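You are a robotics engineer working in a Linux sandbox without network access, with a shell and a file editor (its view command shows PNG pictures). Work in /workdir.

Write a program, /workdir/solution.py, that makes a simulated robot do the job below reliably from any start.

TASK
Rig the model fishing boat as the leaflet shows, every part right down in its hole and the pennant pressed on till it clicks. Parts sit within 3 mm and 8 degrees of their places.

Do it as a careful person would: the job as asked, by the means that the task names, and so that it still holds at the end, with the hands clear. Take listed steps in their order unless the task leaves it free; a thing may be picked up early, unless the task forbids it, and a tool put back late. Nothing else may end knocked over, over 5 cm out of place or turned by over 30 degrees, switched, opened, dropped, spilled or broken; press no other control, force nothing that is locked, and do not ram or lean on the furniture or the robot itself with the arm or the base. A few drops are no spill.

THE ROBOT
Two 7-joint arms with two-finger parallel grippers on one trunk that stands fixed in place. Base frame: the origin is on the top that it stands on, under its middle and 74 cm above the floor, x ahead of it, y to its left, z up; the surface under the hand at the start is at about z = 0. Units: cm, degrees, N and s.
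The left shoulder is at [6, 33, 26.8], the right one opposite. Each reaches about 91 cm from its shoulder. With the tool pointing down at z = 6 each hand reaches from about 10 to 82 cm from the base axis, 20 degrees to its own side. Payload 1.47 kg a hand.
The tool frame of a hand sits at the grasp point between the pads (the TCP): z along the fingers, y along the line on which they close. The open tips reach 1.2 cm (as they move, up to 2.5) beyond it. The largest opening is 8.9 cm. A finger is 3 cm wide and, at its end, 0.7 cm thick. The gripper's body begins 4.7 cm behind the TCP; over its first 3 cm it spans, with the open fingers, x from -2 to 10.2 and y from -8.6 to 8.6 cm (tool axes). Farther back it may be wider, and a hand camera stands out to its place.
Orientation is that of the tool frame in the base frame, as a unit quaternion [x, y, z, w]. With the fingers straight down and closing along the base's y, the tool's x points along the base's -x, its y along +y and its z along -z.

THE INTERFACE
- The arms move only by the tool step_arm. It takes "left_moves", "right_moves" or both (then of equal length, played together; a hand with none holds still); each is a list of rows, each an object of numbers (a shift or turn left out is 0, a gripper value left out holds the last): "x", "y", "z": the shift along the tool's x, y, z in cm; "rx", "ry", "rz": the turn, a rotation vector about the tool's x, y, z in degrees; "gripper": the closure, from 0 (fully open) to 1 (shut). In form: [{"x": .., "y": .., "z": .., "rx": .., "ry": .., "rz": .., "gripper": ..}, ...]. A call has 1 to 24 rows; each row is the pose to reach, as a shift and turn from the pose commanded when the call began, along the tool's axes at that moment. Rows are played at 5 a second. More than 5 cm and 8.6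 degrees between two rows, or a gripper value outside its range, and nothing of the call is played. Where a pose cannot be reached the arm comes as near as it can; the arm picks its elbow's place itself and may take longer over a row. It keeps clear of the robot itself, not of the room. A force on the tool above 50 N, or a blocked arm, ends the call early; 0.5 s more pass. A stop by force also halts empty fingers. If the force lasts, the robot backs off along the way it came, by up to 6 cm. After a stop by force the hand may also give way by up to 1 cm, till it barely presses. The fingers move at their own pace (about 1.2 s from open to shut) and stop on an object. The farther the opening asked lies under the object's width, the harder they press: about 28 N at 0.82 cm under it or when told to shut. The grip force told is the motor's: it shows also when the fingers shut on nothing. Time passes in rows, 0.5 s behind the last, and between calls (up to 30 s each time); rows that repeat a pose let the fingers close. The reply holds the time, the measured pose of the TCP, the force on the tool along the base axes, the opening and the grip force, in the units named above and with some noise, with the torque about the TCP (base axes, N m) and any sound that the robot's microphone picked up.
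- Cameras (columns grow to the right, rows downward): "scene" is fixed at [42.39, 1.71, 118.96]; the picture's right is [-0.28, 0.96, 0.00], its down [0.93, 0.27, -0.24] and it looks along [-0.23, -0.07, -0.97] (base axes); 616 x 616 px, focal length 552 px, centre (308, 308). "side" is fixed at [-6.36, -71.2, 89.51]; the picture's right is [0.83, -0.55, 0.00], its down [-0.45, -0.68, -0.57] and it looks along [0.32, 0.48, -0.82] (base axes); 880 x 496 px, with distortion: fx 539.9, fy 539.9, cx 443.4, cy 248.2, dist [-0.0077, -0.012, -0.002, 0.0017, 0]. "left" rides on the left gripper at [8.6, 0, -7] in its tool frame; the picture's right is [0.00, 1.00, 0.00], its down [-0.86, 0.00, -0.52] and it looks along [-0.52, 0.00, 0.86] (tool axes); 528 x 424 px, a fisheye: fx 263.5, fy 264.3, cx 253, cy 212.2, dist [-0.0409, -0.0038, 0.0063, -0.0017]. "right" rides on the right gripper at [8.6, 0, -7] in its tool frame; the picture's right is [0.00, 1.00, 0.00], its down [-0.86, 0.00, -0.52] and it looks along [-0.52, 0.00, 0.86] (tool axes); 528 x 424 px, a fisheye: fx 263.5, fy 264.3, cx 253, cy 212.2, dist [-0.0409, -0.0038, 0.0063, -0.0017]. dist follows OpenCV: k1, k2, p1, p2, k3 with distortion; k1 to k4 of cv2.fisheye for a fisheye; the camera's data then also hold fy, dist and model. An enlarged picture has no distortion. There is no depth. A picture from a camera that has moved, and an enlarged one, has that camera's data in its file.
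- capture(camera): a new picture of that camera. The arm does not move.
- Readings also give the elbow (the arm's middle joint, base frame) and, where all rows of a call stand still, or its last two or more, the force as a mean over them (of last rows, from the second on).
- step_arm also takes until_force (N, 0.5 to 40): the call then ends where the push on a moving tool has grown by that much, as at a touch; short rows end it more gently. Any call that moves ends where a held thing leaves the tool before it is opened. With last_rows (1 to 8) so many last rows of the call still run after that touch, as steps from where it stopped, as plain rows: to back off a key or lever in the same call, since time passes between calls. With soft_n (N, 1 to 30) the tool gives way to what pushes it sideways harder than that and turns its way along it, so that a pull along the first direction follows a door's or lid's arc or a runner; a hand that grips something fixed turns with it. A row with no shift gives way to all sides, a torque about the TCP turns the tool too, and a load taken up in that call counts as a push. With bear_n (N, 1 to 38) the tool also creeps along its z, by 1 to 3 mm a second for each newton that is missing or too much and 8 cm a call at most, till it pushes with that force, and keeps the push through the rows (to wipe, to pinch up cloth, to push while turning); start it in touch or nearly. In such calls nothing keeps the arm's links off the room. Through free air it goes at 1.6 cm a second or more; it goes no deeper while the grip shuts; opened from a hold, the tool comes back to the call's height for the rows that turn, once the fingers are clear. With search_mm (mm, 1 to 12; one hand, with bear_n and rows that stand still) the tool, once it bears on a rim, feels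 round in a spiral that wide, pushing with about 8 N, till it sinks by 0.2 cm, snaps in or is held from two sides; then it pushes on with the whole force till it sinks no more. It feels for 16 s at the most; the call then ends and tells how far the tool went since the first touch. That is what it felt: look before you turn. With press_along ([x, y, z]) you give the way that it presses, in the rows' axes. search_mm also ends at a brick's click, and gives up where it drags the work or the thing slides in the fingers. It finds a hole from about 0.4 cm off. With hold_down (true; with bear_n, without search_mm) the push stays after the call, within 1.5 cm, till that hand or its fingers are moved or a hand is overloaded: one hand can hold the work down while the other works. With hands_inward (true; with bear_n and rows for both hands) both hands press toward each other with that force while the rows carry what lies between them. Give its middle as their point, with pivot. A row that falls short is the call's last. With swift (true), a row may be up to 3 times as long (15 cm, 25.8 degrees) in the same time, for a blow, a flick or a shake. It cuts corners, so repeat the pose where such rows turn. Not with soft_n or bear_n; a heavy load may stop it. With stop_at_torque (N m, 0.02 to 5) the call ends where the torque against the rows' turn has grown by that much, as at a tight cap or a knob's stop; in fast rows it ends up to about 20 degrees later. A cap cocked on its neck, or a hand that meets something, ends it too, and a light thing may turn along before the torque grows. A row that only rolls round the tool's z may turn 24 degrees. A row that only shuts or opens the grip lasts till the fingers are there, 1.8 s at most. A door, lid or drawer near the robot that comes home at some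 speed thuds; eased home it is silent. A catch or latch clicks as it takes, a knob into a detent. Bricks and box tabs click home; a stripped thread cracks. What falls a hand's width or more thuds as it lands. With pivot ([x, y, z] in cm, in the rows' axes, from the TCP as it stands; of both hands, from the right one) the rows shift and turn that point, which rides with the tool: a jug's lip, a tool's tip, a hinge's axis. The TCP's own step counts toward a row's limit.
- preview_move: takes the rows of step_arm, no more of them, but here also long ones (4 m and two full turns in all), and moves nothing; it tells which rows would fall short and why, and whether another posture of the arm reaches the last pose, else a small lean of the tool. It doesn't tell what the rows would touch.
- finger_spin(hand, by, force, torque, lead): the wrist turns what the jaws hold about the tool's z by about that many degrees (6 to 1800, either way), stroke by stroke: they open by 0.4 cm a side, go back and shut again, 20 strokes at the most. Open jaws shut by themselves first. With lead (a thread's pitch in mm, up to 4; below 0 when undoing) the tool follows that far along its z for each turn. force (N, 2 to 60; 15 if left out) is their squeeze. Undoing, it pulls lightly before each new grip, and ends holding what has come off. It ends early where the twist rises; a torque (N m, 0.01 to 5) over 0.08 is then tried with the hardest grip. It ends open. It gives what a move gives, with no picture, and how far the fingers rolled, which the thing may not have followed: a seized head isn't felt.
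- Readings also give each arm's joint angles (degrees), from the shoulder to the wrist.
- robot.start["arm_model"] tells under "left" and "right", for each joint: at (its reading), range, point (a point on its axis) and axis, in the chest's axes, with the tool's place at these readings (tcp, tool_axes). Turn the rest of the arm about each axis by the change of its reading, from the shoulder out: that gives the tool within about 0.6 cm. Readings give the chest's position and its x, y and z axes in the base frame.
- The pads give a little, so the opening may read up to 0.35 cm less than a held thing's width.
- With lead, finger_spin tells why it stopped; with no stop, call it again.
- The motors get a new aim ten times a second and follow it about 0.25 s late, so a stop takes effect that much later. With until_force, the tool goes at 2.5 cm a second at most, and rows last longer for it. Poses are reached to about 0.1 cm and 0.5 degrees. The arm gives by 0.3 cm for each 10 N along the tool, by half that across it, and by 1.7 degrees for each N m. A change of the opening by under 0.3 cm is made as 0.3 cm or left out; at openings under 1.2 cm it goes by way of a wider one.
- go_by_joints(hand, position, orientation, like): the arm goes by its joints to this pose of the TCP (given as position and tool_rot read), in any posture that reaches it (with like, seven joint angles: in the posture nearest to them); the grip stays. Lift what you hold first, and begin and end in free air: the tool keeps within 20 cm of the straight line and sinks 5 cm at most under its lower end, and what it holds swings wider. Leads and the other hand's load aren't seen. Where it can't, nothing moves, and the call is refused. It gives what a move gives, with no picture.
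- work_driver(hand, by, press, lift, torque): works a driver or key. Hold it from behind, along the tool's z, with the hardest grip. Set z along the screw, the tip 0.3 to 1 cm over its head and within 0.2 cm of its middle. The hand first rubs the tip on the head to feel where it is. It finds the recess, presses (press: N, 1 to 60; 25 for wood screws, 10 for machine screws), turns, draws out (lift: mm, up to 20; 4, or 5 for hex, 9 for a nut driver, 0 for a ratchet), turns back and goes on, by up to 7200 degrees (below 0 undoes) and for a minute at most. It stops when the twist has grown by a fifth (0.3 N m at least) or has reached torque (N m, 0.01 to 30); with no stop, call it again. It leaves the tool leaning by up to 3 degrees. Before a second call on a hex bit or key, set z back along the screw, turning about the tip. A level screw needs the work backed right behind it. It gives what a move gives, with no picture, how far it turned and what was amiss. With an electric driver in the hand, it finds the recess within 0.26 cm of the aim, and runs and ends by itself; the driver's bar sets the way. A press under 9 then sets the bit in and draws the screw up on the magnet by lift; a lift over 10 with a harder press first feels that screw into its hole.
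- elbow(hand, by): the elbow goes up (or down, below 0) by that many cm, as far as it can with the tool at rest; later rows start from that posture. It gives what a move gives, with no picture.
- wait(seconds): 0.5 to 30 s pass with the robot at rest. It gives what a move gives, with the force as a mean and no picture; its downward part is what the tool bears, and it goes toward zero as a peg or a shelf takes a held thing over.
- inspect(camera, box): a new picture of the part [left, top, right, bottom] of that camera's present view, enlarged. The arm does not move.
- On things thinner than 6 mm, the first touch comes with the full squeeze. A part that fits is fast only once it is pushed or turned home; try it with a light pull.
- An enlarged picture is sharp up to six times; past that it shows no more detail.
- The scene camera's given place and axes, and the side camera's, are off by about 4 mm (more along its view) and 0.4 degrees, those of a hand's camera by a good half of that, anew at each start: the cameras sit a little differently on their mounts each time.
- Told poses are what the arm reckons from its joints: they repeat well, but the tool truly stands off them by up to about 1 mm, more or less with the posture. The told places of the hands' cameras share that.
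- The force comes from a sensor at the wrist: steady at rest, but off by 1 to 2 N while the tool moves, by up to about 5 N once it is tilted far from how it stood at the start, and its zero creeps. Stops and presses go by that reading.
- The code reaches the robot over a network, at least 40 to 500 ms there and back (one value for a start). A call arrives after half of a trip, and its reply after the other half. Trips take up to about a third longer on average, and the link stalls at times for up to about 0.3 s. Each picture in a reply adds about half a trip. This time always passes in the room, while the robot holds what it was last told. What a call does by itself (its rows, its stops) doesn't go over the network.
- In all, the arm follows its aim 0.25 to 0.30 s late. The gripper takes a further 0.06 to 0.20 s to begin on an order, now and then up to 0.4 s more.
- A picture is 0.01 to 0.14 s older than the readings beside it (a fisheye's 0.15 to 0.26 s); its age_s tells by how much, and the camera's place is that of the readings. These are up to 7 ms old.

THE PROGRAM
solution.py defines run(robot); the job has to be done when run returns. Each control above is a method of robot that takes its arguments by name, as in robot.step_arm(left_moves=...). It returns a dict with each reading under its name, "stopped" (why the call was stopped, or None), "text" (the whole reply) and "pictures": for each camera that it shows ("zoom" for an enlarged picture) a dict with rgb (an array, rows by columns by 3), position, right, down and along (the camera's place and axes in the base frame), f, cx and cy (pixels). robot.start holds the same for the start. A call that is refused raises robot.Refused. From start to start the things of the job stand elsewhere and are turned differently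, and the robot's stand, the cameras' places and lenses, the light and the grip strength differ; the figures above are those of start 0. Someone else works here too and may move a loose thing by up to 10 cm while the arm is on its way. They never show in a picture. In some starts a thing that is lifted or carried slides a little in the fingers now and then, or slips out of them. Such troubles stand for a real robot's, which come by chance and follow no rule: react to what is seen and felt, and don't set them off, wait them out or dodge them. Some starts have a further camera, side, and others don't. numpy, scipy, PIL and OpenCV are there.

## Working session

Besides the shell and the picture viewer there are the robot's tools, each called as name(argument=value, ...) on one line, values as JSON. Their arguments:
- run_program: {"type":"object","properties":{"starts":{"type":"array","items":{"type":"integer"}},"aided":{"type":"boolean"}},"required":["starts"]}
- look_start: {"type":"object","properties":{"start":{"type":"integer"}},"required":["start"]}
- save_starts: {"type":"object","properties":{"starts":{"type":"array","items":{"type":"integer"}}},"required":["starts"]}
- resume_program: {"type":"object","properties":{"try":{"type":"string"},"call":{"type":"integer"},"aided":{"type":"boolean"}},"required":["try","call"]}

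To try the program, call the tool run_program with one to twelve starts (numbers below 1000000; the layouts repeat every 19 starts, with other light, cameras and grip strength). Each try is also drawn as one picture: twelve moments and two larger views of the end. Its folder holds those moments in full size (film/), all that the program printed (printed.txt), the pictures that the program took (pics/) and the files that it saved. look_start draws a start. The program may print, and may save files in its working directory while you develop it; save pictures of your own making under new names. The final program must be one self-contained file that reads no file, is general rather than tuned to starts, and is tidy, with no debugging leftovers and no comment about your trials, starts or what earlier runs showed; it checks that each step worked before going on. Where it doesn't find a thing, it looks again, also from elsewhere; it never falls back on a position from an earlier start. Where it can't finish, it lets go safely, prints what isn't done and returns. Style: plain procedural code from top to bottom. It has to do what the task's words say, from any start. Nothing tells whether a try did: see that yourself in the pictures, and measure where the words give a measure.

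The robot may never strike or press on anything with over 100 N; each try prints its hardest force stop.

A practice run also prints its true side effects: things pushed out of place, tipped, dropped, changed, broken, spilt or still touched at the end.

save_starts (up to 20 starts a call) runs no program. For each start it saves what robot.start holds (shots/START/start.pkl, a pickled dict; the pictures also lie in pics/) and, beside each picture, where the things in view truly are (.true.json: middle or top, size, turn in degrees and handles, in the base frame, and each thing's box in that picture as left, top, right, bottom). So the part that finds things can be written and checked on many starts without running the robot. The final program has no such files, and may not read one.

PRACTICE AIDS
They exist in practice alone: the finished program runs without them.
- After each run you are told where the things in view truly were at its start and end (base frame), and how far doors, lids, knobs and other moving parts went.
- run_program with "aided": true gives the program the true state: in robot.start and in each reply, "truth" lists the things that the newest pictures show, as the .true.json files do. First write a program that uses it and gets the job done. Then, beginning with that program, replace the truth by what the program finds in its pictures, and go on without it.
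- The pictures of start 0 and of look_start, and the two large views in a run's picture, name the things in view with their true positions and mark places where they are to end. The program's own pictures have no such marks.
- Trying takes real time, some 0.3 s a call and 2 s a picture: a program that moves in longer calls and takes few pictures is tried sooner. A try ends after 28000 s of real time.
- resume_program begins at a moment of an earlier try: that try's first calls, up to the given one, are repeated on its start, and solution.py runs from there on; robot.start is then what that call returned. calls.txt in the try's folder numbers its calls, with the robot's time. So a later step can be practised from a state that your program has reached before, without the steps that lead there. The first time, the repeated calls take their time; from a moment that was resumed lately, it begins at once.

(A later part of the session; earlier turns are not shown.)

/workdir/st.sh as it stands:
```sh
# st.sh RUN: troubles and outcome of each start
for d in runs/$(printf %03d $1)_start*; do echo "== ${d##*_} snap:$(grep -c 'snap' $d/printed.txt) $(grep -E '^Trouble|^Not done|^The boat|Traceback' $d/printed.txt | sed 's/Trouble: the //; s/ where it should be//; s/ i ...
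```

run_program(starts=[128,147,166,115,119,133,118,120,110,111,112,113])

```text
start 128: the program ran to its end; ended at 1033 s after 481 calls; force stops 0; side effects: none; picture: runs/049_start128/film.png
truly, at the start (base frame, cm): model boat hull middle [34.6, 12.4, 4.0], turned 97.0 degrees; red mainsail middle [33.6, 51.1, 11.1], turned -63.0 degrees; white jib middle [28.4, 49.1, 8.8], turned -63.0 degrees; yellow mizzen sail middle [24.9, 43.9, 8.2], turned -63.0 degrees; fishing pole middle [15.8, 49.6, 9.8], turned -63.0 degrees; fishing pole middle [20.6, 52.1, 9.8], turned -63.0 degrees; deckhouse middle [48.7, -17.8, 1.9], turned -76.0 degrees; hatch cover middle [34.6, -12.2, 1.2], turned 73.0 degrees; windlass middle [45.8, -5.5, 1.6], turned 45.0 degrees; little cask middle [16.6, -31.6, 0.9], turned 90.0 degrees; rudder middle [20.6, 40.2, 5.1], turned -63.0 degrees; tiller middle [23.4, -21.7, 3.1], turned -89.0 degrees; blue pennant middle [23.5, -28.6, 3.4], turned -89.0 degrees; brown gift bottle middle [39.0, -39.5, 8.3], turned -76.0 degrees; brown gift bottle middle [30.5, -39.5, 8.3], turned -88.0 degrees; fittings rack middle [30.4, -25.0, 1.7], turned -89.0 degrees
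truly, at the end (base frame, cm): model boat hull middle [34.6, 12.4, 4.0], turned 97.0 degrees; red mainsail middle [34.9, 9.8, 16.7], turned 97.0 degrees; white jib middle [33.1, 25.6, 14.4], turned 97.0 degrees; yellow mizzen sail middle [36.3, -2.1, 13.8], turned 97.0 degrees; fishing pole middle [38.0, 16.3, 15.4], turned -143.0 degrees; fishing pole middle [30.4, 15.5, 15.4], turned -85.0 degrees; deckhouse middle [35.4, 5.3, 8.7], turned -84.0 degrees; hatch cover middle [34.8, 10.7, 8.2], turned -83.0 degrees; windlass middle [33.7, 20.2, 8.4], turned -83.0 degrees; little cask middle [38.9, 9.0, 8.6], turned -91.0 degrees; rudder middle [36.6, -4.7, 6.0], turned 97.0 degrees; tiller middle [36.3, -3.0, 9.9], turned 97.0 degrees; blue pennant middle [34.5, 13.8, 27.4], turned 97.0 degrees; bottle carrier middle [26.0, -67.0, 11.2], turned -90.0 degrees; short divider middle [35.4, -92.5, 3.6], turned -90.0 degrees

start 147: the program ran to its end; ended at 1034 s after 477 calls; force stops 0; side effects: none; picture: runs/049_start147/film.png
truly, at the start (base frame, cm): model boat hull middle [34.6, 12.4, 4.0], turned 97.0 degrees; red mainsail middle [33.6, 51.1, 11.1], turned -63.0 degrees; white jib middle [28.4, 49.1, 8.8], turned -63.0 degrees; yellow mizzen sail middle [24.9, 43.9, 8.2], turned -63.0 degrees; fishing pole middle [15.7, 49.6, 9.8], turned -63.0 degrees; fishing pole middle [20.6, 52.1, 9.8], turned -63.0 degrees; deckhouse middle [48.7, -17.8, 1.9], turned -76.0 degrees; hatch cover middle [34.6, -12.2, 1.2], turned 73.0 degrees; windlass middle [45.8, -5.5, 1.6], turned 46.0 degrees; little cask middle [16.6, -31.6, 0.9], turned 90.0 degrees; rudder middle [20.6, 40.2, 5.1], turned -63.0 degrees; tiller middle [23.4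, -21.7, 3.1], turned -89.0 degrees; blue pennant middle [23.5, -28.6, 3.4], turned -89.0 degrees; leaflet middle [60.7, 8.8, 13.3], turned -94.0 degrees; fittings rack middle [30.4, -25.0, 1.7], turned -89.0 degrees; brown gift bottle middle [39.0, -39.5, 8.3], turned -76.0 degrees
truly, at the end (base frame, cm): model boat hull middle [34.6, 12.4, 4.0], turned 97.0 degrees; red mainsail middle [35.0, 9.8, 16.7], turned 97.0 degrees; white jib middle [33.1, 25.7, 14.4], turned 97.0 degrees; yellow mizzen sail middle [36.4, -2.1, 13.8], turned 97.0 degrees; fishing pole middle [38.0, 16.4, 15.4], turned -143.0 degrees; fishing pole middle [30.4, 15.5, 15.4], turned -53.0 degrees; deckhouse middle [35.5, 5.4, 8.7], turned -83.0 degrees; hatch cover middle [34.8, 10.8, 8.2], turned 97.0 degrees; windlass middle [33.7, 20.3, 8.4], turned -83.0 degrees; little cask middle [38.9, 9.0, 8.6], turned 92.0 degrees; rudder middle [36.6, -4.7, 6.0], turned 97.0 degrees; tiller middle [36.4, -2.9, 9.9], turned 97.0 degrees; blue pennant middle [34.7, 13.8, 27.4], turned 97.0 degrees; bottle carrier middle [26.0, -67.0, 11.2], turned -90.0 degrees; short divider middle [35.4, -92.5, 3.6], turned -90.0 degrees

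start 166: the program ran to its end; ended at 859 s after 226 calls; force stops 0; side effects: none; picture: runs/049_start166/film.png
truly, at the start (base frame, cm): model boat hull middle [34.6, 12.4, 4.0], turned 97.0 degrees; red mainsail middle [33.6, 51.1, 11.1], turned -63.0 degrees; white jib middle [28.4, 49.1, 8.8], turned -63.0 degrees; yellow mizzen sail middle [24.9, 43.9, 8.2], turned -63.0 degrees; fishing pole middle [15.8, 49.6, 9.8], turned -63.0 degrees; fishing pole middle [20.6, 52.1, 9.8], turned -63.0 degrees; deckhouse middle [48.7, -17.8, 1.9], turned -76.0 degrees; hatch cover middle [34.6, -12.2, 1.2], turned 73.0 degrees; windlass middle [45.8, -5.5, 1.6], turned 45.0 degrees; little cask middle [16.6, -31.6, 0.9], turned 90.0 degrees; rudder middle [20.6, 40.2, 5.1], turned -63.0 degrees; tiller middle [23.4, -21.7, 3.1], turned -89.0 degrees; blue pennant middle [23.5, -28.6, 3.4], turned -89.0 degrees; brown gift bottle middle [39.0, -39.5, 8.3], turned -76.0 degrees; brown gift bottle middle [30.5, -39.5, 8.3], turned -88.0 degrees; leaflet middle [60.7, 8.8, 13.3], turned -94.0 degrees
truly, at the end (base frame, cm): model boat hull middle [34.6, 12.4, 4.0], turned 97.0 degrees; red mainsail middle [33.6, 51.1, 11.1], turned -63.0 degrees; white jib middle [28.4, 49.1, 8.8], turned -63.0 degrees; yellow mizzen sail middle [24.9, 43.9, 8.2], turned -63.0 degrees; fishing pole middle [15.8, 49.6, 9.8], turned -63.0 degrees; fishing pole middle [20.6, 52.1, 9.8], turned -63.0 degrees; deckhouse middle [48.7, -17.8, 1.9], turned -76.0 degrees; hatch cover middle [34.6, -12.2, 1.2], turned 73.0 degrees; windlass middle [45.8, -5.5, 1.6], turned 45.0 degrees; little cask middle [16.6, -31.6, 0.9], turned 90.0 degrees; rudder middle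 [18.2, 44.9, 4.2], turned 117.0 degrees; tiller middle [23.4, -21.7, 3.1], turned -89.0 degrees; blue pennant middle [23.5, -28.6, 3.4], turned -89.0 degrees; bottle carrier middle [26.0, -67.0, 11.2], turned -90.0 degrees; short divider middle [35.4, -92.5, 3.6], turned -90.0 degrees

start 115: the program ran to its end; ended at 970 s after 477 calls; force stops 0; side effects: none; picture: runs/049_start115/film.png
truly, at the start (base frame, cm): model boat hull middle [29.8, 26.9, 4.0], turned 16.0 degrees; red mainsail middle [30.8, 52.1, 11.1], turned -126.0 degrees; white jib middle [26.7, 55.9, 8.8], turned -126.0 degrees; yellow mizzen sail middle [20.5, 56.6, 8.2], turned -126.0 degrees; fishing pole middle [21.4, 67.4, 9.8], turned -126.0 degrees; fishing pole middle [25.9, 64.1, 9.8], turned -126.0 degrees; deckhouse middle [43.7, 9.5, 1.7], turned 140.0 degrees; hatch cover middle [39.9, 12.3, 1.2], turned 12.0 degrees; windlass middle [45.5, -12.2, 1.6], turned 41.0 degrees; little cask middle [18.1, -15.6, 1.8], turned -63.0 degrees; rudder middle [15.2, 58.8, 5.1], turned -126.0 degrees; tiller middle [30.5, 2.3, 3.1], turned -88.0 degrees; blue pennant middle [30.7, -4.7, 3.4], turned -88.0 degrees; fittings rack middle [37.6, -1.0, 1.7], turned -88.0 degrees; leaflet middle [63.6, 22.2, 13.3], turned -91.0 degrees; sail rack middle [24.4, 57.8, 1.2], turned -126.0 degrees
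truly, at the end (base frame, cm): model boat hull middle [29.8, 26.8, 4.0], turned 16.0 degrees; red mainsail middle [27.3, 26.0, 16.7], turned 16.0 degrees; white jib middle [42.6, 30.4, 14.4], turned 16.0 degrees; yellow mizzen sail middle [15.7, 22.8, 13.8], turned 16.0 degrees; fishing pole middle [34.2, 24.1, 15.4], turned 166.0 degrees; fishing pole middle [32.1, 31.4, 15.4], turned 17.0 degrees; deckhouse middle [23.0, 24.8, 8.7], turned -164.0 degrees; hatch cover middle [28.1, 26.3, 8.2], turned -164.0 degrees; windlass middle [37.4, 28.9, 8.4], turned 15.0 degrees; little cask middle [27.1, 22.0, 8.6], turned 103.0 degrees; rudder middle [13.2, 22.1, 6.0], turned 16.0 degrees; tiller middle [14.9, 22.6, 9.9], turned 16.0 degrees; blue pennant middle [31.2, 27.0, 27.4], turned 16.0 degrees; short divider middle [35.4, -82.5, 3.6], turned -90.0 degrees; short divider middle [40.0, -82.5, 3.6], turned -90.0 degrees; bottle carrier middle [26.0, -57.0, 11.2], turned -90.0 degrees

start 119: the program ran to its end; ended at 1215 s after 543 calls; force stops 0; side effects: none; picture: runs/049_start119/film.png
truly, at the start (base frame, cm): model boat hull middle [30.7, 4.2, 4.0], turned 121.0 degrees; red mainsail middle [37.6, 45.9, 11.1], turned -68.0 degrees; white jib middle [32.2, 44.5, 8.8], turned -68.0 degrees; yellow mizzen sail middle [28.2, 39.6, 8.2], turned -68.0 degrees; fishing pole middle [19.7, 46.2, 9.8], turned -68.0 degrees; fishing pole middle [24.8, 48.2, 9.8], turned -68.0 degrees; deckhouse middle [42.7, -36.4, 1.7], turned -61.0 degrees; hatch cover middle [15.6, -19.1, 1.2], turned -68.0 degrees; windlass middle [47.6, -12.4, 1.6], turned 153.0 degrees; little cask middle [21.8, -15.1, 1.8], turned -176.0 degrees; rudder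 middle [23.6, 36.4, 5.1], turned -68.0 degrees; tiller middle [27.5, -19.6, 3.1], turned -92.0 degrees; blue pennant middle [27.3, -26.5, 3.4], turned -92.0 degrees; brown gift bottle middle [39.0, -39.5, 8.3], turned -76.0 degrees; brown gift bottle middle [30.5, -39.5, 8.3], turned -88.0 degrees; brown gift bottle middle [22.0, -39.5, 8.3], turned -100.0 degrees
truly, at the end (base frame, cm): model boat hull middle [30.7, 4.1, 4.0], turned 121.0 degrees; red mainsail middle [32.1, 1.9, 16.7], turned 121.0 degrees; white jib middle [23.9, 15.6, 14.4], turned 121.0 degrees; yellow mizzen sail middle [38.2, -8.5, 13.8], turned 121.0 degrees; fishing pole middle [32.2, 9.1, 15.4], turned 27.0 degrees; fishing pole middle [25.7, 5.2, 15.4], turned 92.0 degrees; deckhouse middle [34.3, -2.0, 8.7], turned -59.0 degrees; hatch cover middle [31.6, 2.6, 8.2], turned -59.0 degrees; windlass middle [26.7, 10.9, 8.4], turned 121.0 degrees; little cask middle [36.0, 2.8, 8.6], turned 7.0 degrees; rudder middle [39.5, -10.7, 6.0], turned 121.0 degrees; tiller middle [38.6, -9.2, 9.9], turned 121.0 degrees; blue pennant middle [30.0, 5.3, 27.4], turned 120.0 degrees; bottle carrier middle [26.0, -67.0, 11.2], turned -90.0 degrees; short divider middle [35.4, -92.5, 3.6], turned -90.0 degrees

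start 133: the program ran to its end; ended at 1149 s after 573 calls; force stops 0; side effects: none; picture: runs/049_start133/film.png
truly, at the start (base frame, cm): model boat hull middle [22.3, -0.1, 4.0], turned 110.0 degrees; red mainsail middle [42.2, 29.9, 11.1], turned -112.0 degrees; white jib middle [37.3, 32.5, 8.8], turned -112.0 degrees; yellow mizzen sail middle [31.1, 31.7, 8.2], turned -112.0 degrees; fishing pole middle [29.4, 42.4, 9.8], turned -112.0 degrees; fishing pole middle [34.5, 40.3, 9.8], turned -112.0 degrees; deckhouse middle [40.3, -17.2, 1.9], turned -31.0 degrees; hatch cover middle [43.7, -27.9, 1.2], turned -31.0 degrees; windlass middle [28.1, -48.1, 1.6], turned 83.0 degrees; little cask middle [18.8, -48.9, 1.8], turned 31.0 degrees; rudder middle [25.5, 32.5, 5.1], turned -112.0 degrees; tiller middle [21.2, -26.4, 3.1], turned -112.0 degrees; blue pennant middle [18.6, -32.9, 3.4], turned -112.0 degrees; brown gift bottle middle [39.0, -54.5, 8.3], turned -76.0 degrees; brown gift bottle middle [30.5, -54.5, 8.3], turned -88.0 degrees; yellow gift bottle middle [39.0, -63.3, 8.3], turned -76.0 degrees
truly, at the end (base frame, cm): model boat hull middle [22.3, 0.0, 4.0], turned 110.0 degrees; red mainsail middle [23.1, -2.6, 16.7], turned 110.0 degrees; white jib middle [17.8, 12.5, 14.4], turned 110.0 degrees; yellow mizzen sail middle [27.2, -13.8, 13.8], turned 110.0 degrees; fishing pole middle [24.7, 4.5, 15.4], turned -163.0 degrees; fishing pole middle [17.5, 2.0, 15.4], turned -103.0 degrees; deckhouse middle [24.7, -6.7, 8.7], turned -70.0 degrees; hatch cover middle [22.8, -1.6, 8.2], turned 109.0 degrees; windlass middle [19.7, 7.4, 8.4], turned 110.0 degrees; little cask middle [27.3, -2.4, 8.6], turned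 -165.0 degrees; rudder middle [28.1, -16.3, 6.0], turned 110.0 degrees; tiller middle [27.5, -14.6, 9.9], turned 110.0 degrees; blue pennant middle [21.7, 1.2, 27.4], turned 107.0 degrees; bottle carrier middle [26.0, -82.0, 11.2], turned -90.0 degrees; yellow gift bottle middle [22.0, -63.3, 8.3], turned -100.0 degrees; yellow gift bottle middle [30.5, -63.3, 8.3], turned -88.0 degrees

start 118: the program ran to its end; ended at 1009 s after 451 calls; force stops 0; side effects: none; picture: runs/049_start118/film.png
truly, at the start (base frame, cm): model boat hull middle [31.3, 1.4, 4.0], turned 95.0 degrees; red mainsail middle [37.7, 30.3, 11.1], turned -124.0 degrees; white jib middle [33.5, 34.0, 8.8], turned -124.0 degrees; yellow mizzen sail middle [27.2, 34.6, 8.2], turned -124.0 degrees; fishing pole middle [27.9, 45.3, 9.8], turned -124.0 degrees; fishing pole middle [32.4, 42.2, 9.8], turned -124.0 degrees; deckhouse middle [40.3, -18.7, 1.9], turned 13.0 degrees; hatch cover middle [49.5, -28.1, 1.2], turned -20.0 degrees; windlass middle [18.4, -38.8, 1.6], turned -35.0 degrees; little cask middle [47.3, -42.9, 1.8], turned 36.0 degrees; rudder middle [21.9, 36.6, 5.1], turned -124.0 degrees; tiller middle [26.5, -29.3, 3.1], turned -86.0 degrees; blue pennant middle [27.0, -36.3, 3.4], turned -86.0 degrees; brown gift bottle middle [39.0, -49.5, 8.3], turned -76.0 degrees; brown gift bottle middle [30.5, -49.5, 8.3], turned -88.0 degrees; yellow gift bottle middle [39.0, -58.3, 8.3], turned -76.0 degrees
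truly, at the end (base frame, cm): model boat hull middle [31.3, 1.4, 4.0], turned 95.0 degrees; red mainsail middle [31.5, -1.3, 16.7], turned 95.0 degrees; white jib middle [30.2, 14.6, 14.4], turned 95.0 degrees; yellow mizzen sail middle [32.6, -13.2, 13.8], turned 95.0 degrees; fishing pole middle [34.8, 5.2, 15.4], turned 3.0 degrees; fishing pole middle [27.2, 4.6, 15.4], turned 153.0 degrees; deckhouse middle [31.9, -5.7, 8.7], turned -85.0 degrees; hatch cover middle [31.4, -0.3, 8.2], turned 95.0 degrees; windlass middle [30.7, 9.3, 8.4], turned 95.0 degrees; little cask middle [35.5, -2.2, 8.6], turned -54.0 degrees; rudder middle [32.7, -15.8, 6.0], turned 95.0 degrees; tiller middle [32.5, -14.1, 9.9], turned 95.0 degrees; blue pennant middle [31.1, 2.7, 27.4], turned 94.0 degrees; bottle carrier middle [26.0, -77.0, 11.2], turned -90.0 degrees; yellow gift bottle middle [22.0, -58.3, 8.3], turned -100.0 degrees; yellow gift bottle middle [30.5, -58.3, 8.3], turned -88.0 degrees

start 120: the program ran to its end; ended at 851 s after 456 calls; force stops 0; side effects: none; picture: runs/049_start120/film.png
truly, at the start (base frame, cm): model boat hull middle [22.7, 54.0, 4.0], turned -159.0 degrees; red mainsail middle [28.7, 78.5, 11.1], turned -86.0 degrees; white jib middle [23.2, 78.8, 8.8], turned -86.0 degrees; yellow mizzen sail middle [17.9, 75.4, 8.2], turned -86.0 degrees; fishing pole middle [11.8, 84.2, 9.8], turned -86.0 degrees; fishing pole middle [17.3, 84.6, 9.8], turned -86.0 degrees; deckhouse middle [26.9, 31.3, 1.9], turned -27.0 degrees; hatch cover middle [16.8, 28.3, 1.2], turned 96.0 degrees; windlass middle [46.3, 5.4, 1.6], turned 34.0 degrees; little cask middle [49.6, 11.8, 1.8], turned 22.0 degrees; rudder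 middle [12.5, 73.7, 5.1], turned -86.0 degrees; tiller middle [16.9, 19.2, 3.1], turned -95.0 degrees; blue pennant middle [16.3, 12.2, 3.4], turned -95.0 degrees; brown gift bottle middle [39.0, 0.5, 8.3], turned -76.0 degrees; brown gift bottle middle [30.5, 0.5, 8.3], turned -88.0 degrees; yellow gift bottle middle [39.0, -8.3, 8.3], turned -76.0 degrees
truly, at the end (base frame, cm): model boat hull middle [22.7, 54.0, 4.0], turned -159.0 degrees; red mainsail middle [25.2, 55.0, 16.7], turned -159.0 degrees; white jib middle [10.3, 49.2, 14.4], turned -159.0 degrees; yellow mizzen sail middle [36.3, 59.4, 13.8], turned -159.0 degrees; fishing pole middle [18.1, 56.3, 15.4], turned 89.0 degrees; fishing pole middle [20.9, 49.2, 15.4], turned -137.0 degrees; deckhouse middle [29.3, 56.6, 8.7], turned -159.0 degrees; hatch cover middle [24.3, 54.6, 8.2], turned -159.0 degrees; windlass middle [15.4, 51.1, 8.4], turned 22.0 degrees; little cask middle [25.0, 59.0, 8.6], turned 71.0 degrees; rudder middle [38.8, 60.3, 6.0], turned -159.0 degrees; tiller middle [37.1, 59.7, 9.9], turned -160.0 degrees; blue pennant middle [21.5, 53.5, 27.4], turned -159.0 degrees; sail rack middle [20.2, 78.8, 1.2], turned -86.0 degrees

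start 110: the program ran to its end; ended at 944 s after 487 calls; force stops 0; side effects: none; picture: runs/049_start110/film.png
truly, at the start (base frame, cm): model boat hull middle [22.9, 19.7, 4.0], turned -97.0 degrees; red mainsail middle [46.7, 60.4, 11.1], turned -71.0 degrees; white jib middle [41.2, 59.2, 8.8], turned -71.0 degrees; yellow mizzen sail middle [37.0, 54.5, 8.2], turned -71.0 degrees; fishing pole middle [28.8, 61.5, 9.8], turned -71.0 degrees; fishing pole middle [34.0, 63.3, 9.8], turned -71.0 degrees; deckhouse middle [44.3, -0.2, 1.9], turned 177.0 degrees; hatch cover middle [31.0, -1.5, 1.2], turned -174.0 degrees; windlass middle [39.8, 14.8, 1.6], turned 180.0 degrees; little cask middle [41.9, -4.6, 1.8], turned 179.0 degrees; rudder middle [32.2, 51.5, 5.1], turned -71.0 degrees; tiller middle [14.5, -9.7, 3.1], turned -101.0 degrees; blue pennant middle [13.1, -16.5, 3.4], turned -101.0 degrees; sail rack middle [38.3, 58.4, 1.2], turned -71.0 degrees; fittings rack middle [20.7, -14.4, 1.7], turned -101.0 degrees; leaflet middle [59.9, 20.7, 13.3], turned -89.0 degrees
truly, at the end (base frame, cm): model boat hull middle [22.9, 19.7, 4.0], turned -97.0 degrees; red mainsail middle [23.2, 22.4, 16.7], turned -97.0 degrees; white jib middle [21.3, 6.5, 14.4], turned -97.0 degrees; yellow mizzen sail middle [24.6, 34.3, 13.8], turned -97.0 degrees; fishing pole middle [18.7, 16.7, 15.4], turned 24.0 degrees; fishing pole middle [26.3, 15.8, 15.4], turned 83.0 degrees; deckhouse middle [23.8, 26.8, 8.7], turned 83.0 degrees; hatch cover middle [23.1, 21.4, 8.2], turned -97.0 degrees; windlass middle [22.0, 11.9, 8.4], turned 83.0 degrees; little cask middle [19.5, 24.1, 8.6], turned 20.0 degrees; rudder middle [25.0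, 36.8, 6.0], turned -97.0 degrees; tiller middle [24.9, 35.1, 9.9], turned -97.0 degrees; blue pennant middle [22.7, 18.4, 27.4], turned -97.0 degrees; short divider middle [35.4, -82.5, 3.6], turned -90.0 degrees; short divider middle [40.0, -82.5, 3.6], turned -90.0 degrees; bottle carrier middle [26.0, -57.0, 11.2], turned -90.0 degrees

start 111: the program ran to its end; ended at 990 s after 511 calls; force stops 0; side effects: none; picture: runs/049_start111/film.png
truly, at the start (base frame, cm): model boat hull middle [30.7, 5.6, 4.0], turned 85.0 degrees; red mainsail middle [42.2, 38.1, 11.1], turned -120.0 degrees; white jib middle [37.7, 41.4, 8.8], turned -120.0 degrees; yellow mizzen sail middle [31.4, 41.6, 8.2], turned -120.0 degrees; fishing pole middle [31.4, 52.4, 9.8], turned -120.0 degrees; fishing pole middle [36.1, 49.6, 9.8], turned -120.0 degrees; deckhouse middle [15.4, -22.1, 1.9], turned 11.0 degrees; hatch cover middle [46.7, -33.9, 1.2], turned 101.0 degrees; windlass middle [41.1, 11.0, 1.6], turned 103.0 degrees; little cask middle [45.2, -14.4, 1.8], turned -138.0 degrees; rudder middle [26.1, 43.2, 5.1], turned -120.0 degrees; tiller middle [24.1, -20.9, 3.1], turned -86.0 degrees; blue pennant middle [24.6, -27.8, 3.4], turned -86.0 degrees; brown gift bottle middle [39.0, -39.5, 8.3], turned -76.0 degrees; fittings rack middle [31.3, -23.9, 1.7], turned -86.0 degrees; brown gift bottle middle [30.5, -39.5, 8.3], turned -88.0 degrees
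truly, at the end (base frame, cm): model boat hull middle [30.7, 5.6, 4.0], turned 85.0 degrees; red mainsail middle [30.4, 3.0, 16.7], turned 85.0 degrees; white jib middle [31.9, 18.9, 14.4], turned 84.0 degrees; yellow mizzen sail middle [29.4, -9.0, 13.8], turned 85.0 degrees; fishing pole middle [34.8, 8.7, 15.4], turned -35.0 degrees; fishing pole middle [27.2, 9.4, 15.4], turned 35.0 degrees; deckhouse middle [30.1, -1.5, 8.7], turned 85.0 degrees; hatch cover middle [30.5, 3.9, 8.2], turned -95.0 degrees; windlass middle [31.4, 13.5, 8.4], turned -95.0 degrees; little cask middle [34.2, 1.3, 8.6], turned -31.0 degrees; rudder middle [29.1, -11.6, 6.0], turned 85.0 degrees; tiller middle [29.3, -9.8, 9.9], turned 85.0 degrees; blue pennant middle [30.6, 7.0, 27.4], turned 85.0 degrees; bottle carrier middle [26.0, -67.0, 11.2], turned -90.0 degrees; short divider middle [35.4, -92.5, 3.6], turned -90.0 degrees

start 112: the program ran to its end; ended at 921 s after 488 calls; force stops 0; side effects: none; picture: runs/049_start112/film.png
truly, at the start (base frame, cm): model boat hull middle [18.2, 13.6, 4.0], turned 172.0 degrees; red mainsail middle [44.5, 41.8, 11.1], turned -107.0 degrees; white jib middle [39.4, 44.1, 8.8], turned -107.0 degrees; yellow mizzen sail middle [33.2, 42.8, 8.2], turned -107.0 degrees; fishing pole middle [30.7, 53.2, 9.8], turned -107.0 degrees; fishing pole middle [35.9, 51.6, 9.8], turned -107.0 degrees; deckhouse middle [19.1, -21.9, 1.9], turned 81.0 degrees; hatch cover middle [16.6, -1.2, 1.2], turned 70.0 degrees; windlass middle [14.8, -13.4, 1.6], turned 34.0 degrees; little cask middle [35.3, -22.4, 1.8], turned 150.0 degrees; rudder middle [27.6, 43.2, 5.1], turned -107.0 degrees; tiller middle [30.5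, -3.9, 3.1], turned -88.0 degrees; blue pennant middle [30.7, -10.8, 3.4], turned -88.0 degrees; brown gift bottle middle [39.0, -29.5, 8.3], turned -76.0 degrees; brown gift bottle middle [30.5, -29.5, 8.3], turned -88.0 degrees; leaflet middle [62.4, 14.9, 13.3], turned -89.0 degrees
truly, at the end (base frame, cm): model boat hull middle [18.2, 13.6, 4.0], turned 172.0 degrees; red mainsail middle [20.9, 13.2, 16.7], turned 172.0 degrees; white jib middle [5.0, 15.4, 14.4], turned 172.0 degrees; yellow mizzen sail middle [32.7, 11.5, 13.8], turned 172.0 degrees; fishing pole middle [15.3, 17.8, 15.4], turned 1.0 degrees; fishing pole middle [14.2, 10.3, 15.4], turned -159.0 degrees; deckhouse middle [25.3, 12.6, 8.7], turned 172.0 degrees; hatch cover middle [19.9, 13.3, 8.2], turned -8.0 degrees; windlass middle [10.4, 14.7, 8.4], turned 172.0 degrees; little cask middle [22.6, 16.9, 8.6], turned 145.0 degrees; rudder middle [35.3, 11.2, 6.0], turned 172.0 degrees; tiller middle [33.6, 11.4, 9.9], turned 172.0 degrees; blue pennant middle [16.9, 13.8, 27.4], turned 172.0 degrees; short divider middle [35.4, -82.5, 3.6], turned -90.0 degrees; short divider middle [40.0, -82.5, 3.6], turned -90.0 degrees; bottle carrier middle [26.0, -57.0, 11.2], turned -90.0 degrees

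start 113: the program ran to its end; ended at 1034 s after 546 calls; force stops 0; side effects: none; picture: runs/049_start113/film.png
truly, at the start (base frame, cm): model boat hull middle [27.7, 8.8, 4.0], turned -81.0 degrees; red mainsail middle [41.8, 44.9, 11.1], turned -73.0 degrees; white jib middle [36.3, 43.8, 8.8], turned -73.0 degrees; yellow mizzen sail middle [31.9, 39.3, 8.2], turned -73.0 degrees; fishing pole middle [24.0, 46.6, 9.8], turned -73.0 degrees; fishing pole middle [29.2, 48.2, 9.8], turned -73.0 degrees; deckhouse middle [41.4, -23.4, 1.9], turned -116.0 degrees; hatch cover middle [39.4, -34.3, 1.2], turned 176.0 degrees; windlass middle [11.8, -18.5, 1.6], turned 135.0 degrees; little cask middle [12.9, -7.6, 1.8], turned -93.0 degrees; rudder middle [27.1, 36.5, 5.1], turned -73.0 degrees; tiller middle [19.9, -25.1, 3.1], turned -91.0 degrees; blue pennant middle [19.8, -32.1, 3.4], turned -91.0 degrees; leaflet middle [52.1, 2.3, 13.3], turned -92.0 degrees; fittings rack middle [26.8, -28.6, 1.7], turned -91.0 degrees; sail rack middle [33.4, 43.2, 1.2], turned -73.0 degrees
truly, at the end (base frame, cm): model boat hull middle [27.7, 8.9, 4.0], turned -81.0 degrees; red mainsail middle [27.3, 11.5, 16.7], turned -81.0 degrees; white jib middle [29.9, -4.2, 14.4], turned -81.0 degrees; yellow mizzen sail middle [25.3, 23.3, 13.8], turned -81.0 degrees; fishing pole middle [24.5, 4.8, 15.4], turned 160.0 degrees; fishing pole middle [32.1, 6.0, 15.4], turned -142.0 degrees; deckhouse middle [26.6, 15.9, 8.7], turned 99.0 degrees; hatch cover middle [27.5, 10.5, 8.2], turned -81.0 degrees; windlass middle [29.0, 1.1, 8.4], turned 99.0 degrees; little cask middle [23.2, 12.1, 8.6], turned 178.0 degrees; rudder middle [25.0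, 25.9, 6.0], turned -81.0 degrees; tiller middle [25.3, 24.2, 9.9], turned -81.0 degrees; blue pennant middle [27.9, 7.5, 27.4], turned -82.0 degrees; bottle carrier middle [21.0, -72.0, 11.2], turned -90.0 degrees
```

```bash
cd /workdir && ls && sh st.sh 49 2>&1 | head -120
```

```text
bm.py
bu.py
cx.sh
dev.py
ed.py
fm.py
fv.py
fz.py
lg.py
mk.sh
mon.py
pics
rs.py
runs
shots
sim.py
sm.py
sm.sh
solution.py
sq.sh
src
ss.sh
st.sh
start0
sv.py
t.py
t2.py
tp.py
tr.py
two.sh
v
x
== start110 snap:1 right hand has met something. deckhouse is not. The boat is rigged. 
== start111 snap:1 jib has slipped out. pole 1 has slid. The boat is rigged. 
== start112 snap:1 mainsail has slid. The boat is rigged. 
== start113 snap:1 cask is not. pennant has slid. The boat is rigged. 
== start115 snap:1 The boat is rigged. 
== start118 snap:1 rudder has slid. The boat is rigged. 
== start119 snap:1 deckhouse is not. The boat is rigged. 
== start120 snap:1 pole 2 is not. The boat is rigged. 
== start128 snap:1 cask has slid. The boat is rigged. 
== start133 snap:1 rudder has slipped out. cask is not. The boat is rigged. 
== start147 snap:1 The boat is rigged. 
== start166 snap:0 rudder has slipped out. 5 rudder is not. rudder would not go in. Not done: rudder, tiller, deckhouse, hatch, cask, windlass, mizzen, mainsail, jib, pole 1, pole 2, pennant. 
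```

```bash
cd /workdir && wc -l src/*.py && cat src/h_job.py
```

```text
   165 src/a_geometry.py
   216 src/b_models.py
   229 src/c_arms.py
   193 src/d_motion.py
   410 src/e_vision.py
   264 src/f_finding.py
   292 src/g_planning.py
   366 src/h_job.py
  2135 total
# ---------------------------------------------------------------- measuring


def is_long(name):
    return bool(SHAPES[kind(name)]["radius"] > 6)


def measure(name, guess, pictures, point, play, *wider_plays):
    """Match a standing thing anew, trusting the last picture most; its play is about the point, in base axes."""
    views = [view_of(picture, name) for picture in pictures]
    T, support = widening_fit(views, guess, pose(point), play, wider_plays)
    doubt = f"the {name} is not where it should be"
    if support < SURE - 0.05 * min(3, now["troubles"].count(doubt) + 2 * (name in now["seated"])):
        now["lost"][name] = guess
        raise Trouble(doubt)
    note_place(name, refine(views[-1:], T, pose(point), (0.06, 0.06, 0.01, 0.001, 0.001, 0.002))[0])


def measure_seat(name, pictures):
    """Match anew the hull or, for the part that goes on top of it, the mast if that is in sight."""
    if SEATS[name][0] == "mainsail" and len(outline(view_of(pictures[-1], "mainsail"), places["mainsail"])[0]) > 40:
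        T = seats_of("mainsail")[0] @ now["seated"]["mainsail"]
        measure("mainsail", T, pictures, apply(T, 12 * EZ), (0.15, 0.15, 0.1, 0.008, 0.008, 0.02))
    else:
        T = places["hull"]
        level = pose(T[:3, 3] * (1, 1, 0), turn(EZ, np.degrees(np.arctan2(T[1, 0], T[0, 0])))) @ rest_poses("hull")[0]
        measure("hull", level, pictures, seats_of(name)[0][:3, 3], (0.3, 0.3, 0.12, 0.001, 0.001, 0.02))


def portraits(hand):
    """A picture of the held part and, if it is long, one of its foot."""
    name, T = now[hand]["holds"], held_pose(hand)
    return [snap(hand, corners_of(name, T), 6)] + [snap(hand, T[:3, 3], 8) for _ in range(is_long(name))]


def bring_helper(hand, name, T):
    """Bring the other hand's camera to where it shows much of the part at T, and not as this hand's does."""
    body, target = SHAPES[kind(name)], middle_of(name, T)
    ways = lathe([(0.92, 0.4), (0.75, 0.66)], sides=12)
    ways = ways[ways @ unit((now[hand]["tool"] @ CAMERA - T)[:3, 3]) < 0.65]
    eyes = target + (27 + body["radius"]) * ways
    dots, normals = apply(T, body["dots"][:300]), body["dot_normals"][:300] @ T[:3, :3].T
    things = {**places, **gripper_poses(hand)}
    shown = np.array([(normals @ way).clip(0) @ (first_hits(eye, things, dots)[0] > 0.99)
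                      for eye, way in zip(eyes, ways)])
    for share in (0.7, 0.35):
        if is_parked(OTHER[hand]):
            with contextlib.suppress(OutOfReach):
                look_from(eyes[shown >= share * shown.max()], target, [OTHER[hand]], False)


def side_pictures(hand, name, T):
    """The part at T as the other hand sees it, if that stands by, squared with where it shows the boat."""
    if is_parked(OTHER[hand]):
        return []
    mark, point = "mainsail" if name == "pennant" else "hull", seats_of(name)[0][:3, 3]
    picture = snap(OTHER[hand], np.vstack([corners_of(name, T), point + box(12, 12, (-3, 0))]))
    seen, support = fit([view_of(picture, mark)], places[mark], pose(point), (0.25, 0.25, 0.25, 0.003, 0.003, 0.003))
    picture["camera"] = places[mark] @ inverse(seen) @ picture["camera"]
    return [picture] if support > SURE else []


def measure_hold(hand, hold):
    """See how the part lies in the fingers; it must not have slid from the hold that the plan counts on."""
    arm = now[hand]
    name = arm["holds"]
    views = [view_of(picture, name) for picture in portraits(hand) + side_pictures(hand, name, held_pose(hand))]
    pads = arm["tool"] @ pose((0, 0, tip_reach(arm["width"]) - 1))
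    slides = np.outer((0.7, 1, 1, 2, 3, 1), (0.4, 0.04, 0.4, 0.015, 0.15, 0.06))
    T, support = widening_fit(views, arm["tool"] @ hold, pads, (0.2, 0.06, 0.2, 0.01, 0.02, 0.03), slides)
    arm["sure"] = support > SURE
    arm["hold"] = inverse(arm["tool"]) @ T
    if not arm["sure"] or not is_near(inverse(arm["hold"]), inverse(hold), 0.4, 4):
        raise Trouble(f"the {name} has slid in the fingers")


def check_seated(hand, name):
    """Draw back from a part that should now sit in its place, and see how it does."""
    seat = nearest_seat(name, places[name])
    around = np.vstack([corners_of(name, seat), seat[:3, 3] + box(10, 10, 0)])
    pictures = [snap(hand, around)]
    back_off(hand)
    pictures.append(snap(hand, around))
    measure_seat(name, pictures)
    seat = nearest_seat(name, seat)
    pictures += side_pictures(hand, name, seat)
    measure(name, seat, pictures, seat[:3, 3], (0.05, 0.05, 0.05, 0.03, 0.03, 0.06), (0.2, 0.2, 0.8, 0.06, 0.06, 0.1))


# ---------------------------------------------------------------- taking and fitting parts

# Where a part is tried in turn, toward the camera and across that way, from where its seat is seen.
NUDGES = 0.14 * np.array([(0, 0), (0, 0), (1, 0), (-1, 0), (0, 1), (0, -1), (2, 0), (-2, 0),
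                          (1, 1), (-1, -1), (1, -1), (-1, 1), (3, 0), (-3, 0)])


def glide(hand, goal, force=6):
    """Move straight to the goal through what should be free air."""
    stopped = move(hand, goal, 0.5, until_force=force)["stopped"]
    if not is_near(now[hand]["tool"], goal, 0.3, 2):
        raise Trouble(f"the {hand} hand has met something" if stopped else f"the {hand} hand has fallen short")


def back_off(hand):
    """Draw the hand out into free air: upward with a load, else along its fingers."""
    arm, other, balls = now[hand], OTHER[hand], tool_balls(hand)
    room = room_without(**{now[other]["holds"]: held_pose(other), **gripper_poses(other)} if holder() == other else {})
    direction, wanted = (EZ, 4) if arm["holds"] else (-arm["tool"][:3, 2], 2.5)
    if hand_gaps(room, arm["tool"][None], balls, 3)[0] < 2:
        goal = leg(arm["tool"], direction, lambda poses: hand_gaps(room, poses, balls, wanted), wanted)[-1]
        check_arrival(hand, move(hand, goal, 0.5, until_force=20))


def take(name, plan):
    """Look at the part on the way in, grip it, and lift it clear or have the other hand let go of it."""
    hand, expected, grip = plan["hand"], places[name], inverse(plan["pick"]["hold"])
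    arm = now[hand]
    rise, lean = (0.08, 0.004) if abs(expected[2, :3]).max() > 0.9999 else (0.2, 0.06)
    if in_slot(name) and SLOTS[name][0] == "sail_rack":
        rise, lean = 0.08, 0.03
    set_opening(hand, plan["width"] + plan["slack"])
    go(hand, plan["pick"]["back"])
    pictures = []
    for _ in range(2):
        pictures.append(snap(hand, corners_of(name), 6))
        measure(name, expected, pictures, expected[:3, 3], (0.4, 0.4, rise, lean, lean, 0.1))
        if not is_near(places[name], expected, 1, 10):
            now["lost"][name] = places[name]
            raise Trouble(f"the {name} has moved")
        if not is_near(arm["tool"], places[name] @ grip, 0.15, 1.5):
            glide(hand, places[name] @ grip)
    set_opening(hand, 0)
    if abs(arm["width"] - plan["width"]) > 0.4:
        set_opening(hand, max(arm["width"], plan["width"]) + RELEASE)
        now["lost"][name] = places[name]
        raise Trouble(f"the fingers have not got the {name}")
    giver, now["heard"] = holder(), ""
    arm.update(holds=name, hold=inverse(arm["tool"]) @ places.pop(name), bite=arm["width"],
               sure=True, to_seat=bool(plan["put"]))
    if giver:
        now[giver].update(holds=None, hold=None)
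        set_opening(giver, now[giver]["width"] + RELEASE)
    elif plan["pick"]["shift"].any():
        move(hand, shifted(arm["tool"], plan["pick"]["shift"]), 0.3, until_force=5)
    back_off(giver or hand)


def shove(name):
    """Push a part that no grip reaches gently into the open, with the tips of the shut fingers."""
    now["lost"][name] = places[name]
    hand, put = plan_shove(name)
    behind = put["part"] @ inverse(put["hold"])
    set_opening(hand, 0)
    go(hand, put["back"])
    glide(hand, behind)
    move(hand, shifted(behind, put["shift"]), 0.5, until_force=3)
    now["lost"][name] = places[name] = now[hand]["tool"] @ put["hold"]
    move(hand, shifted(now[hand]["tool"], -0.5 * unit(put["shift"])))


def let_go(hand):
    arm = now[hand]
    places[arm["holds"]] = held_pose(hand)
    arm.update(holds=None, hold=None)
    set_opening(hand, arm["width"] + RELEASE)


def set_down(hand, put):
    """Lower the held part onto the table until it touches, and leave it there."""
    arm = now[hand]
    name = arm["holds"]
    go(hand, put["up"])
    if arm["sure"]:
        measure_hold(hand, put["hold"])
        glide(hand, shifted(put["part"], EZ) @ inverse(arm["hold"]))
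    move(hand, shifted(put["part"], -1.4 * EZ) @ inverse(arm["hold"]), 0.1, until_force=3)
    let_go(hand)
    now["lost"][name] = places[name]
    now["laid"].add(name)
    back_off(hand)


def hover(hand, goal):
    """Bring the held part exactly to the goal; the arm ignores tiny steps, so each correction bobs."""
    glide(hand, goal @ inverse(now[hand]["hold"]))
    for bob in (0.15, 0):
        miss = goal[:3, 3] - held_pose(hand)[:3, 3]
        if np.hypot(*miss[:2]) > 0.06:
            glide(hand, shifted(now[hand]["tool"], miss + bob * EZ))


def push(hand, seat, force):
    """Push the held part along the seat's axis till it meets that force; gives its height over the seat."""
    depth = (inverse(seat) @ held_pose(hand))[2, 3] + 0.3 + 0.04 * force
    move(hand, shifted(now[hand]["tool"], -depth * seat[:3, 2]), 0.1, until_force=force)
    return (inverse(seat) @ held_pose(hand))[2, 3]


def insert(hand, put):
    """Line the held part up with its seat by sight, push it right down and let it go."""
    arm = now[hand]
    name = arm["holds"]
    stroke = STROKES[kind(name)]

    def seat(height=0.0):
        return nearest_seat(name, put["part"]) @ pose(height * EZ)

    deep_enough = max(stroke / 2, put["part"][2, 3] - seat()[2, 3] + 0.35)
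    go(hand, put["up"])
    measure_hold(hand, put["hold"])
    far = snap(hand, seat()[:3, 3], 18)
    measure_seat(name, [far])
    if not is_near(seat(), put["part"], 1.2, 6):
        raise Trouble("the boat has moved")
    above = seat(held_pose(hand)[2, 3] - seat()[2, 3]) @ inverse(arm["hold"])
    if not is_near(arm["tool"], above, 0.25, 1.5):
        glide(hand, above)
    for tries, (toward, across) in enumerate(NUDGES):
        glide(hand, seat(stroke + 1.5) @ inverse(arm["hold"]))
        if tries == (0 if is_long(name) or name == "pennant" else 1):
            bring_helper(hand, name, held_pose(hand))
        near = snap(hand, seat()[:3, 3], 14)
        measure_seat(name, [snap(hand, seat()[:3, 3], 28) if tries else far, near])
        measure_hold(hand, put["hold"])
        way = unit((near["camera"] - seat())[:3, 3] * (1, 1, 0))
        hover(hand, shifted(seat(stroke + 0.25), toward * way + across * np.cross(EZ, way)))
        height = push(hand, seat(), 8)
        if 0.2 < height < stroke - 0.35:
            height = push(hand, seat(), 11)
        beside_mast = name == "pennant" and height < -0.13 and not has_clicked()
        if height < deep_enough and not beside_mast:
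            measure_hold(hand, put["hold"])
            let_go(hand)
            check_seated(hand, name)
            return
    arm["to_seat"] = False
    raise Trouble(f"the {name} does not find its seat")


def press_home(name):
    """Press on the part with the tips of the shut fingers, harder and harder, until it clicks."""
    hand, put = plan_press(name)
    set_opening(hand, 0)
    go(hand, put["back"])
    point = put["part"][:3, 3]
    measure(name, put["part"], [snap(hand, corners_of(name), 6)], point, (0.3, 0.3, 0.03, 0.004, 0.004, 0.03))
    touch = places[name] @ inverse(put["hold"])
    glide(hand, shifted(touch, 0.8 * EZ))
    move(hand, shifted(touch, -0.6 * EZ), 0.1, until_force=3)
    for _ in range(30):
        if has_clicked() or now[hand]["force"][2] > 41 or now[hand]["tool"][2, 3] < touch[2, 3] - 0.9:
            break
        move(hand, shifted(now[hand]["tool"], -0.18 * EZ), 0.1)
    move(hand, shifted(now[hand]["tool"], 3 * EZ), 0.3)
    check_seated(hand, name)


def has_clicked():
    return "snap" in now["heard"] or "click" in now["heard"]


def carry(name, plan):
    take(name, plan)
    if plan["put"]:
        insert(plan["hand"], plan["put"])


def move_on(hand):
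    """Take a held part to its seat, or far enough in to drop home; failing that, to where it can be gripped anew."""
    arm = now[hand]
    name = arm["holds"]
    seats = seats_of(name) if arm["sure"] and arm["to_seat"] else []
    upright = [rest for rest in rest_poses(name) if rest[2, 2] > 0.9]
    if put := best_station(hand, seats) or best_station(hand, [shifted(T, 0.4 * EZ) for T in seats]):
        insert(hand, put)
    elif put := best_station(hand, resting_places(name, upright)):
        set_down(hand, put)
    elif plan := arm["sure"] and (plan_pass(hand, seats_of(name)) or name in now["laid"] and plan_pass(hand, [])):
        go(hand, plan["offer"])
        measure_hold(hand, arm["hold"])
        places[name] = held_pose(hand)
        carry(name, plan)
    else:
        set_down(hand, plan_rest(hand))


def install(name):
    """Bring one part to its seat, going on from wherever a trouble leaves it."""
    troubles = now["troubles"] = []
    while now["lost"] or not is_home(name) or name == "pennant" and not has_clicked():
        if len(troubles) > 30 or any(troubles[-1:]) and troubles[-5:] == troubles[-1:] * 5:
            raise Trouble(f"the {name} would not go in")
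        troubles.append(attempt(next_step, name))
        for hand in HANDS:
            now[hand]["tried"].append(now[hand]["tool"])
    for hand in HANDS:
        now[hand]["tried"].clear()
    now["seated"][name] = pose(axes=(inverse(seats_of(name)[0]) @ places[name])[:3, :3])    # how it leans there


def clear_hands():
    """Draw both hands out into free air, an empty one first."""
    for hand in HANDS:
        places.pop(now[hand]["holds"], None)
        now["lost"].pop(now[hand]["holds"], None)
    for hand in sorted(HANDS, key=lambda hand: hand == holder()):
        back_off(hand)


def next_step(name):
    clear_hands()
    for thing in list(now["lost"]):
        locate(thing)
        del now["lost"][thing]
    if holder():
        move_on(holder())
    elif is_home(name):
        if name == "pennant" and not has_clicked():
            press_home(name)
    elif plan := plan_way(name, 0) or plan_way(name, -0.2):
        carry(name, plan)
    else:
        shove(name)


def attempt(action, *arguments):
    """Do the action; tells what went wrong, if anything did."""
    try:
        action(*arguments)
    except Exception as trouble:
        print(f"Trouble: {trouble}.")
        return str(trouble) or repr(trouble)
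    return None


def withdraw(hand):
    """Put down what the hand still holds, on a free spot or else right below, and take it clear of the work."""
    attempt(clear_hands)
    if now[hand]["holds"]:
        now[hand]["sure"] = False
        attempt(lambda: set_down(hand, plan_rest(hand)))
    if now[hand]["holds"]:
        move(hand, shifted(now[hand]["tool"], -now[hand]["tool"][2, 3] * EZ), until_force=3)
        let_go(hand)
        back_off(hand)
    park(hand)


def rig():
    for hand in HANDS:
        tool = now[hand]["tool"]
        move(hand, shifted(tool, max(0, 40 - tool[2, 3]) * EZ), 4)
    take_stock()
    for name in SEATS:
        if name in FITTINGS:
            now["lost"][name] = places[name]
        install(name)


def run(robot):
    begin(robot)
    attempt(rig)
    for hand in HANDS * 3:
        attempt(withdraw, hand)
    missing = [name for name in SEATS if name not in now["seated"]]
    print(f"Not done: {', '.join(missing)}." if missing else "The boat is rigged.")
```

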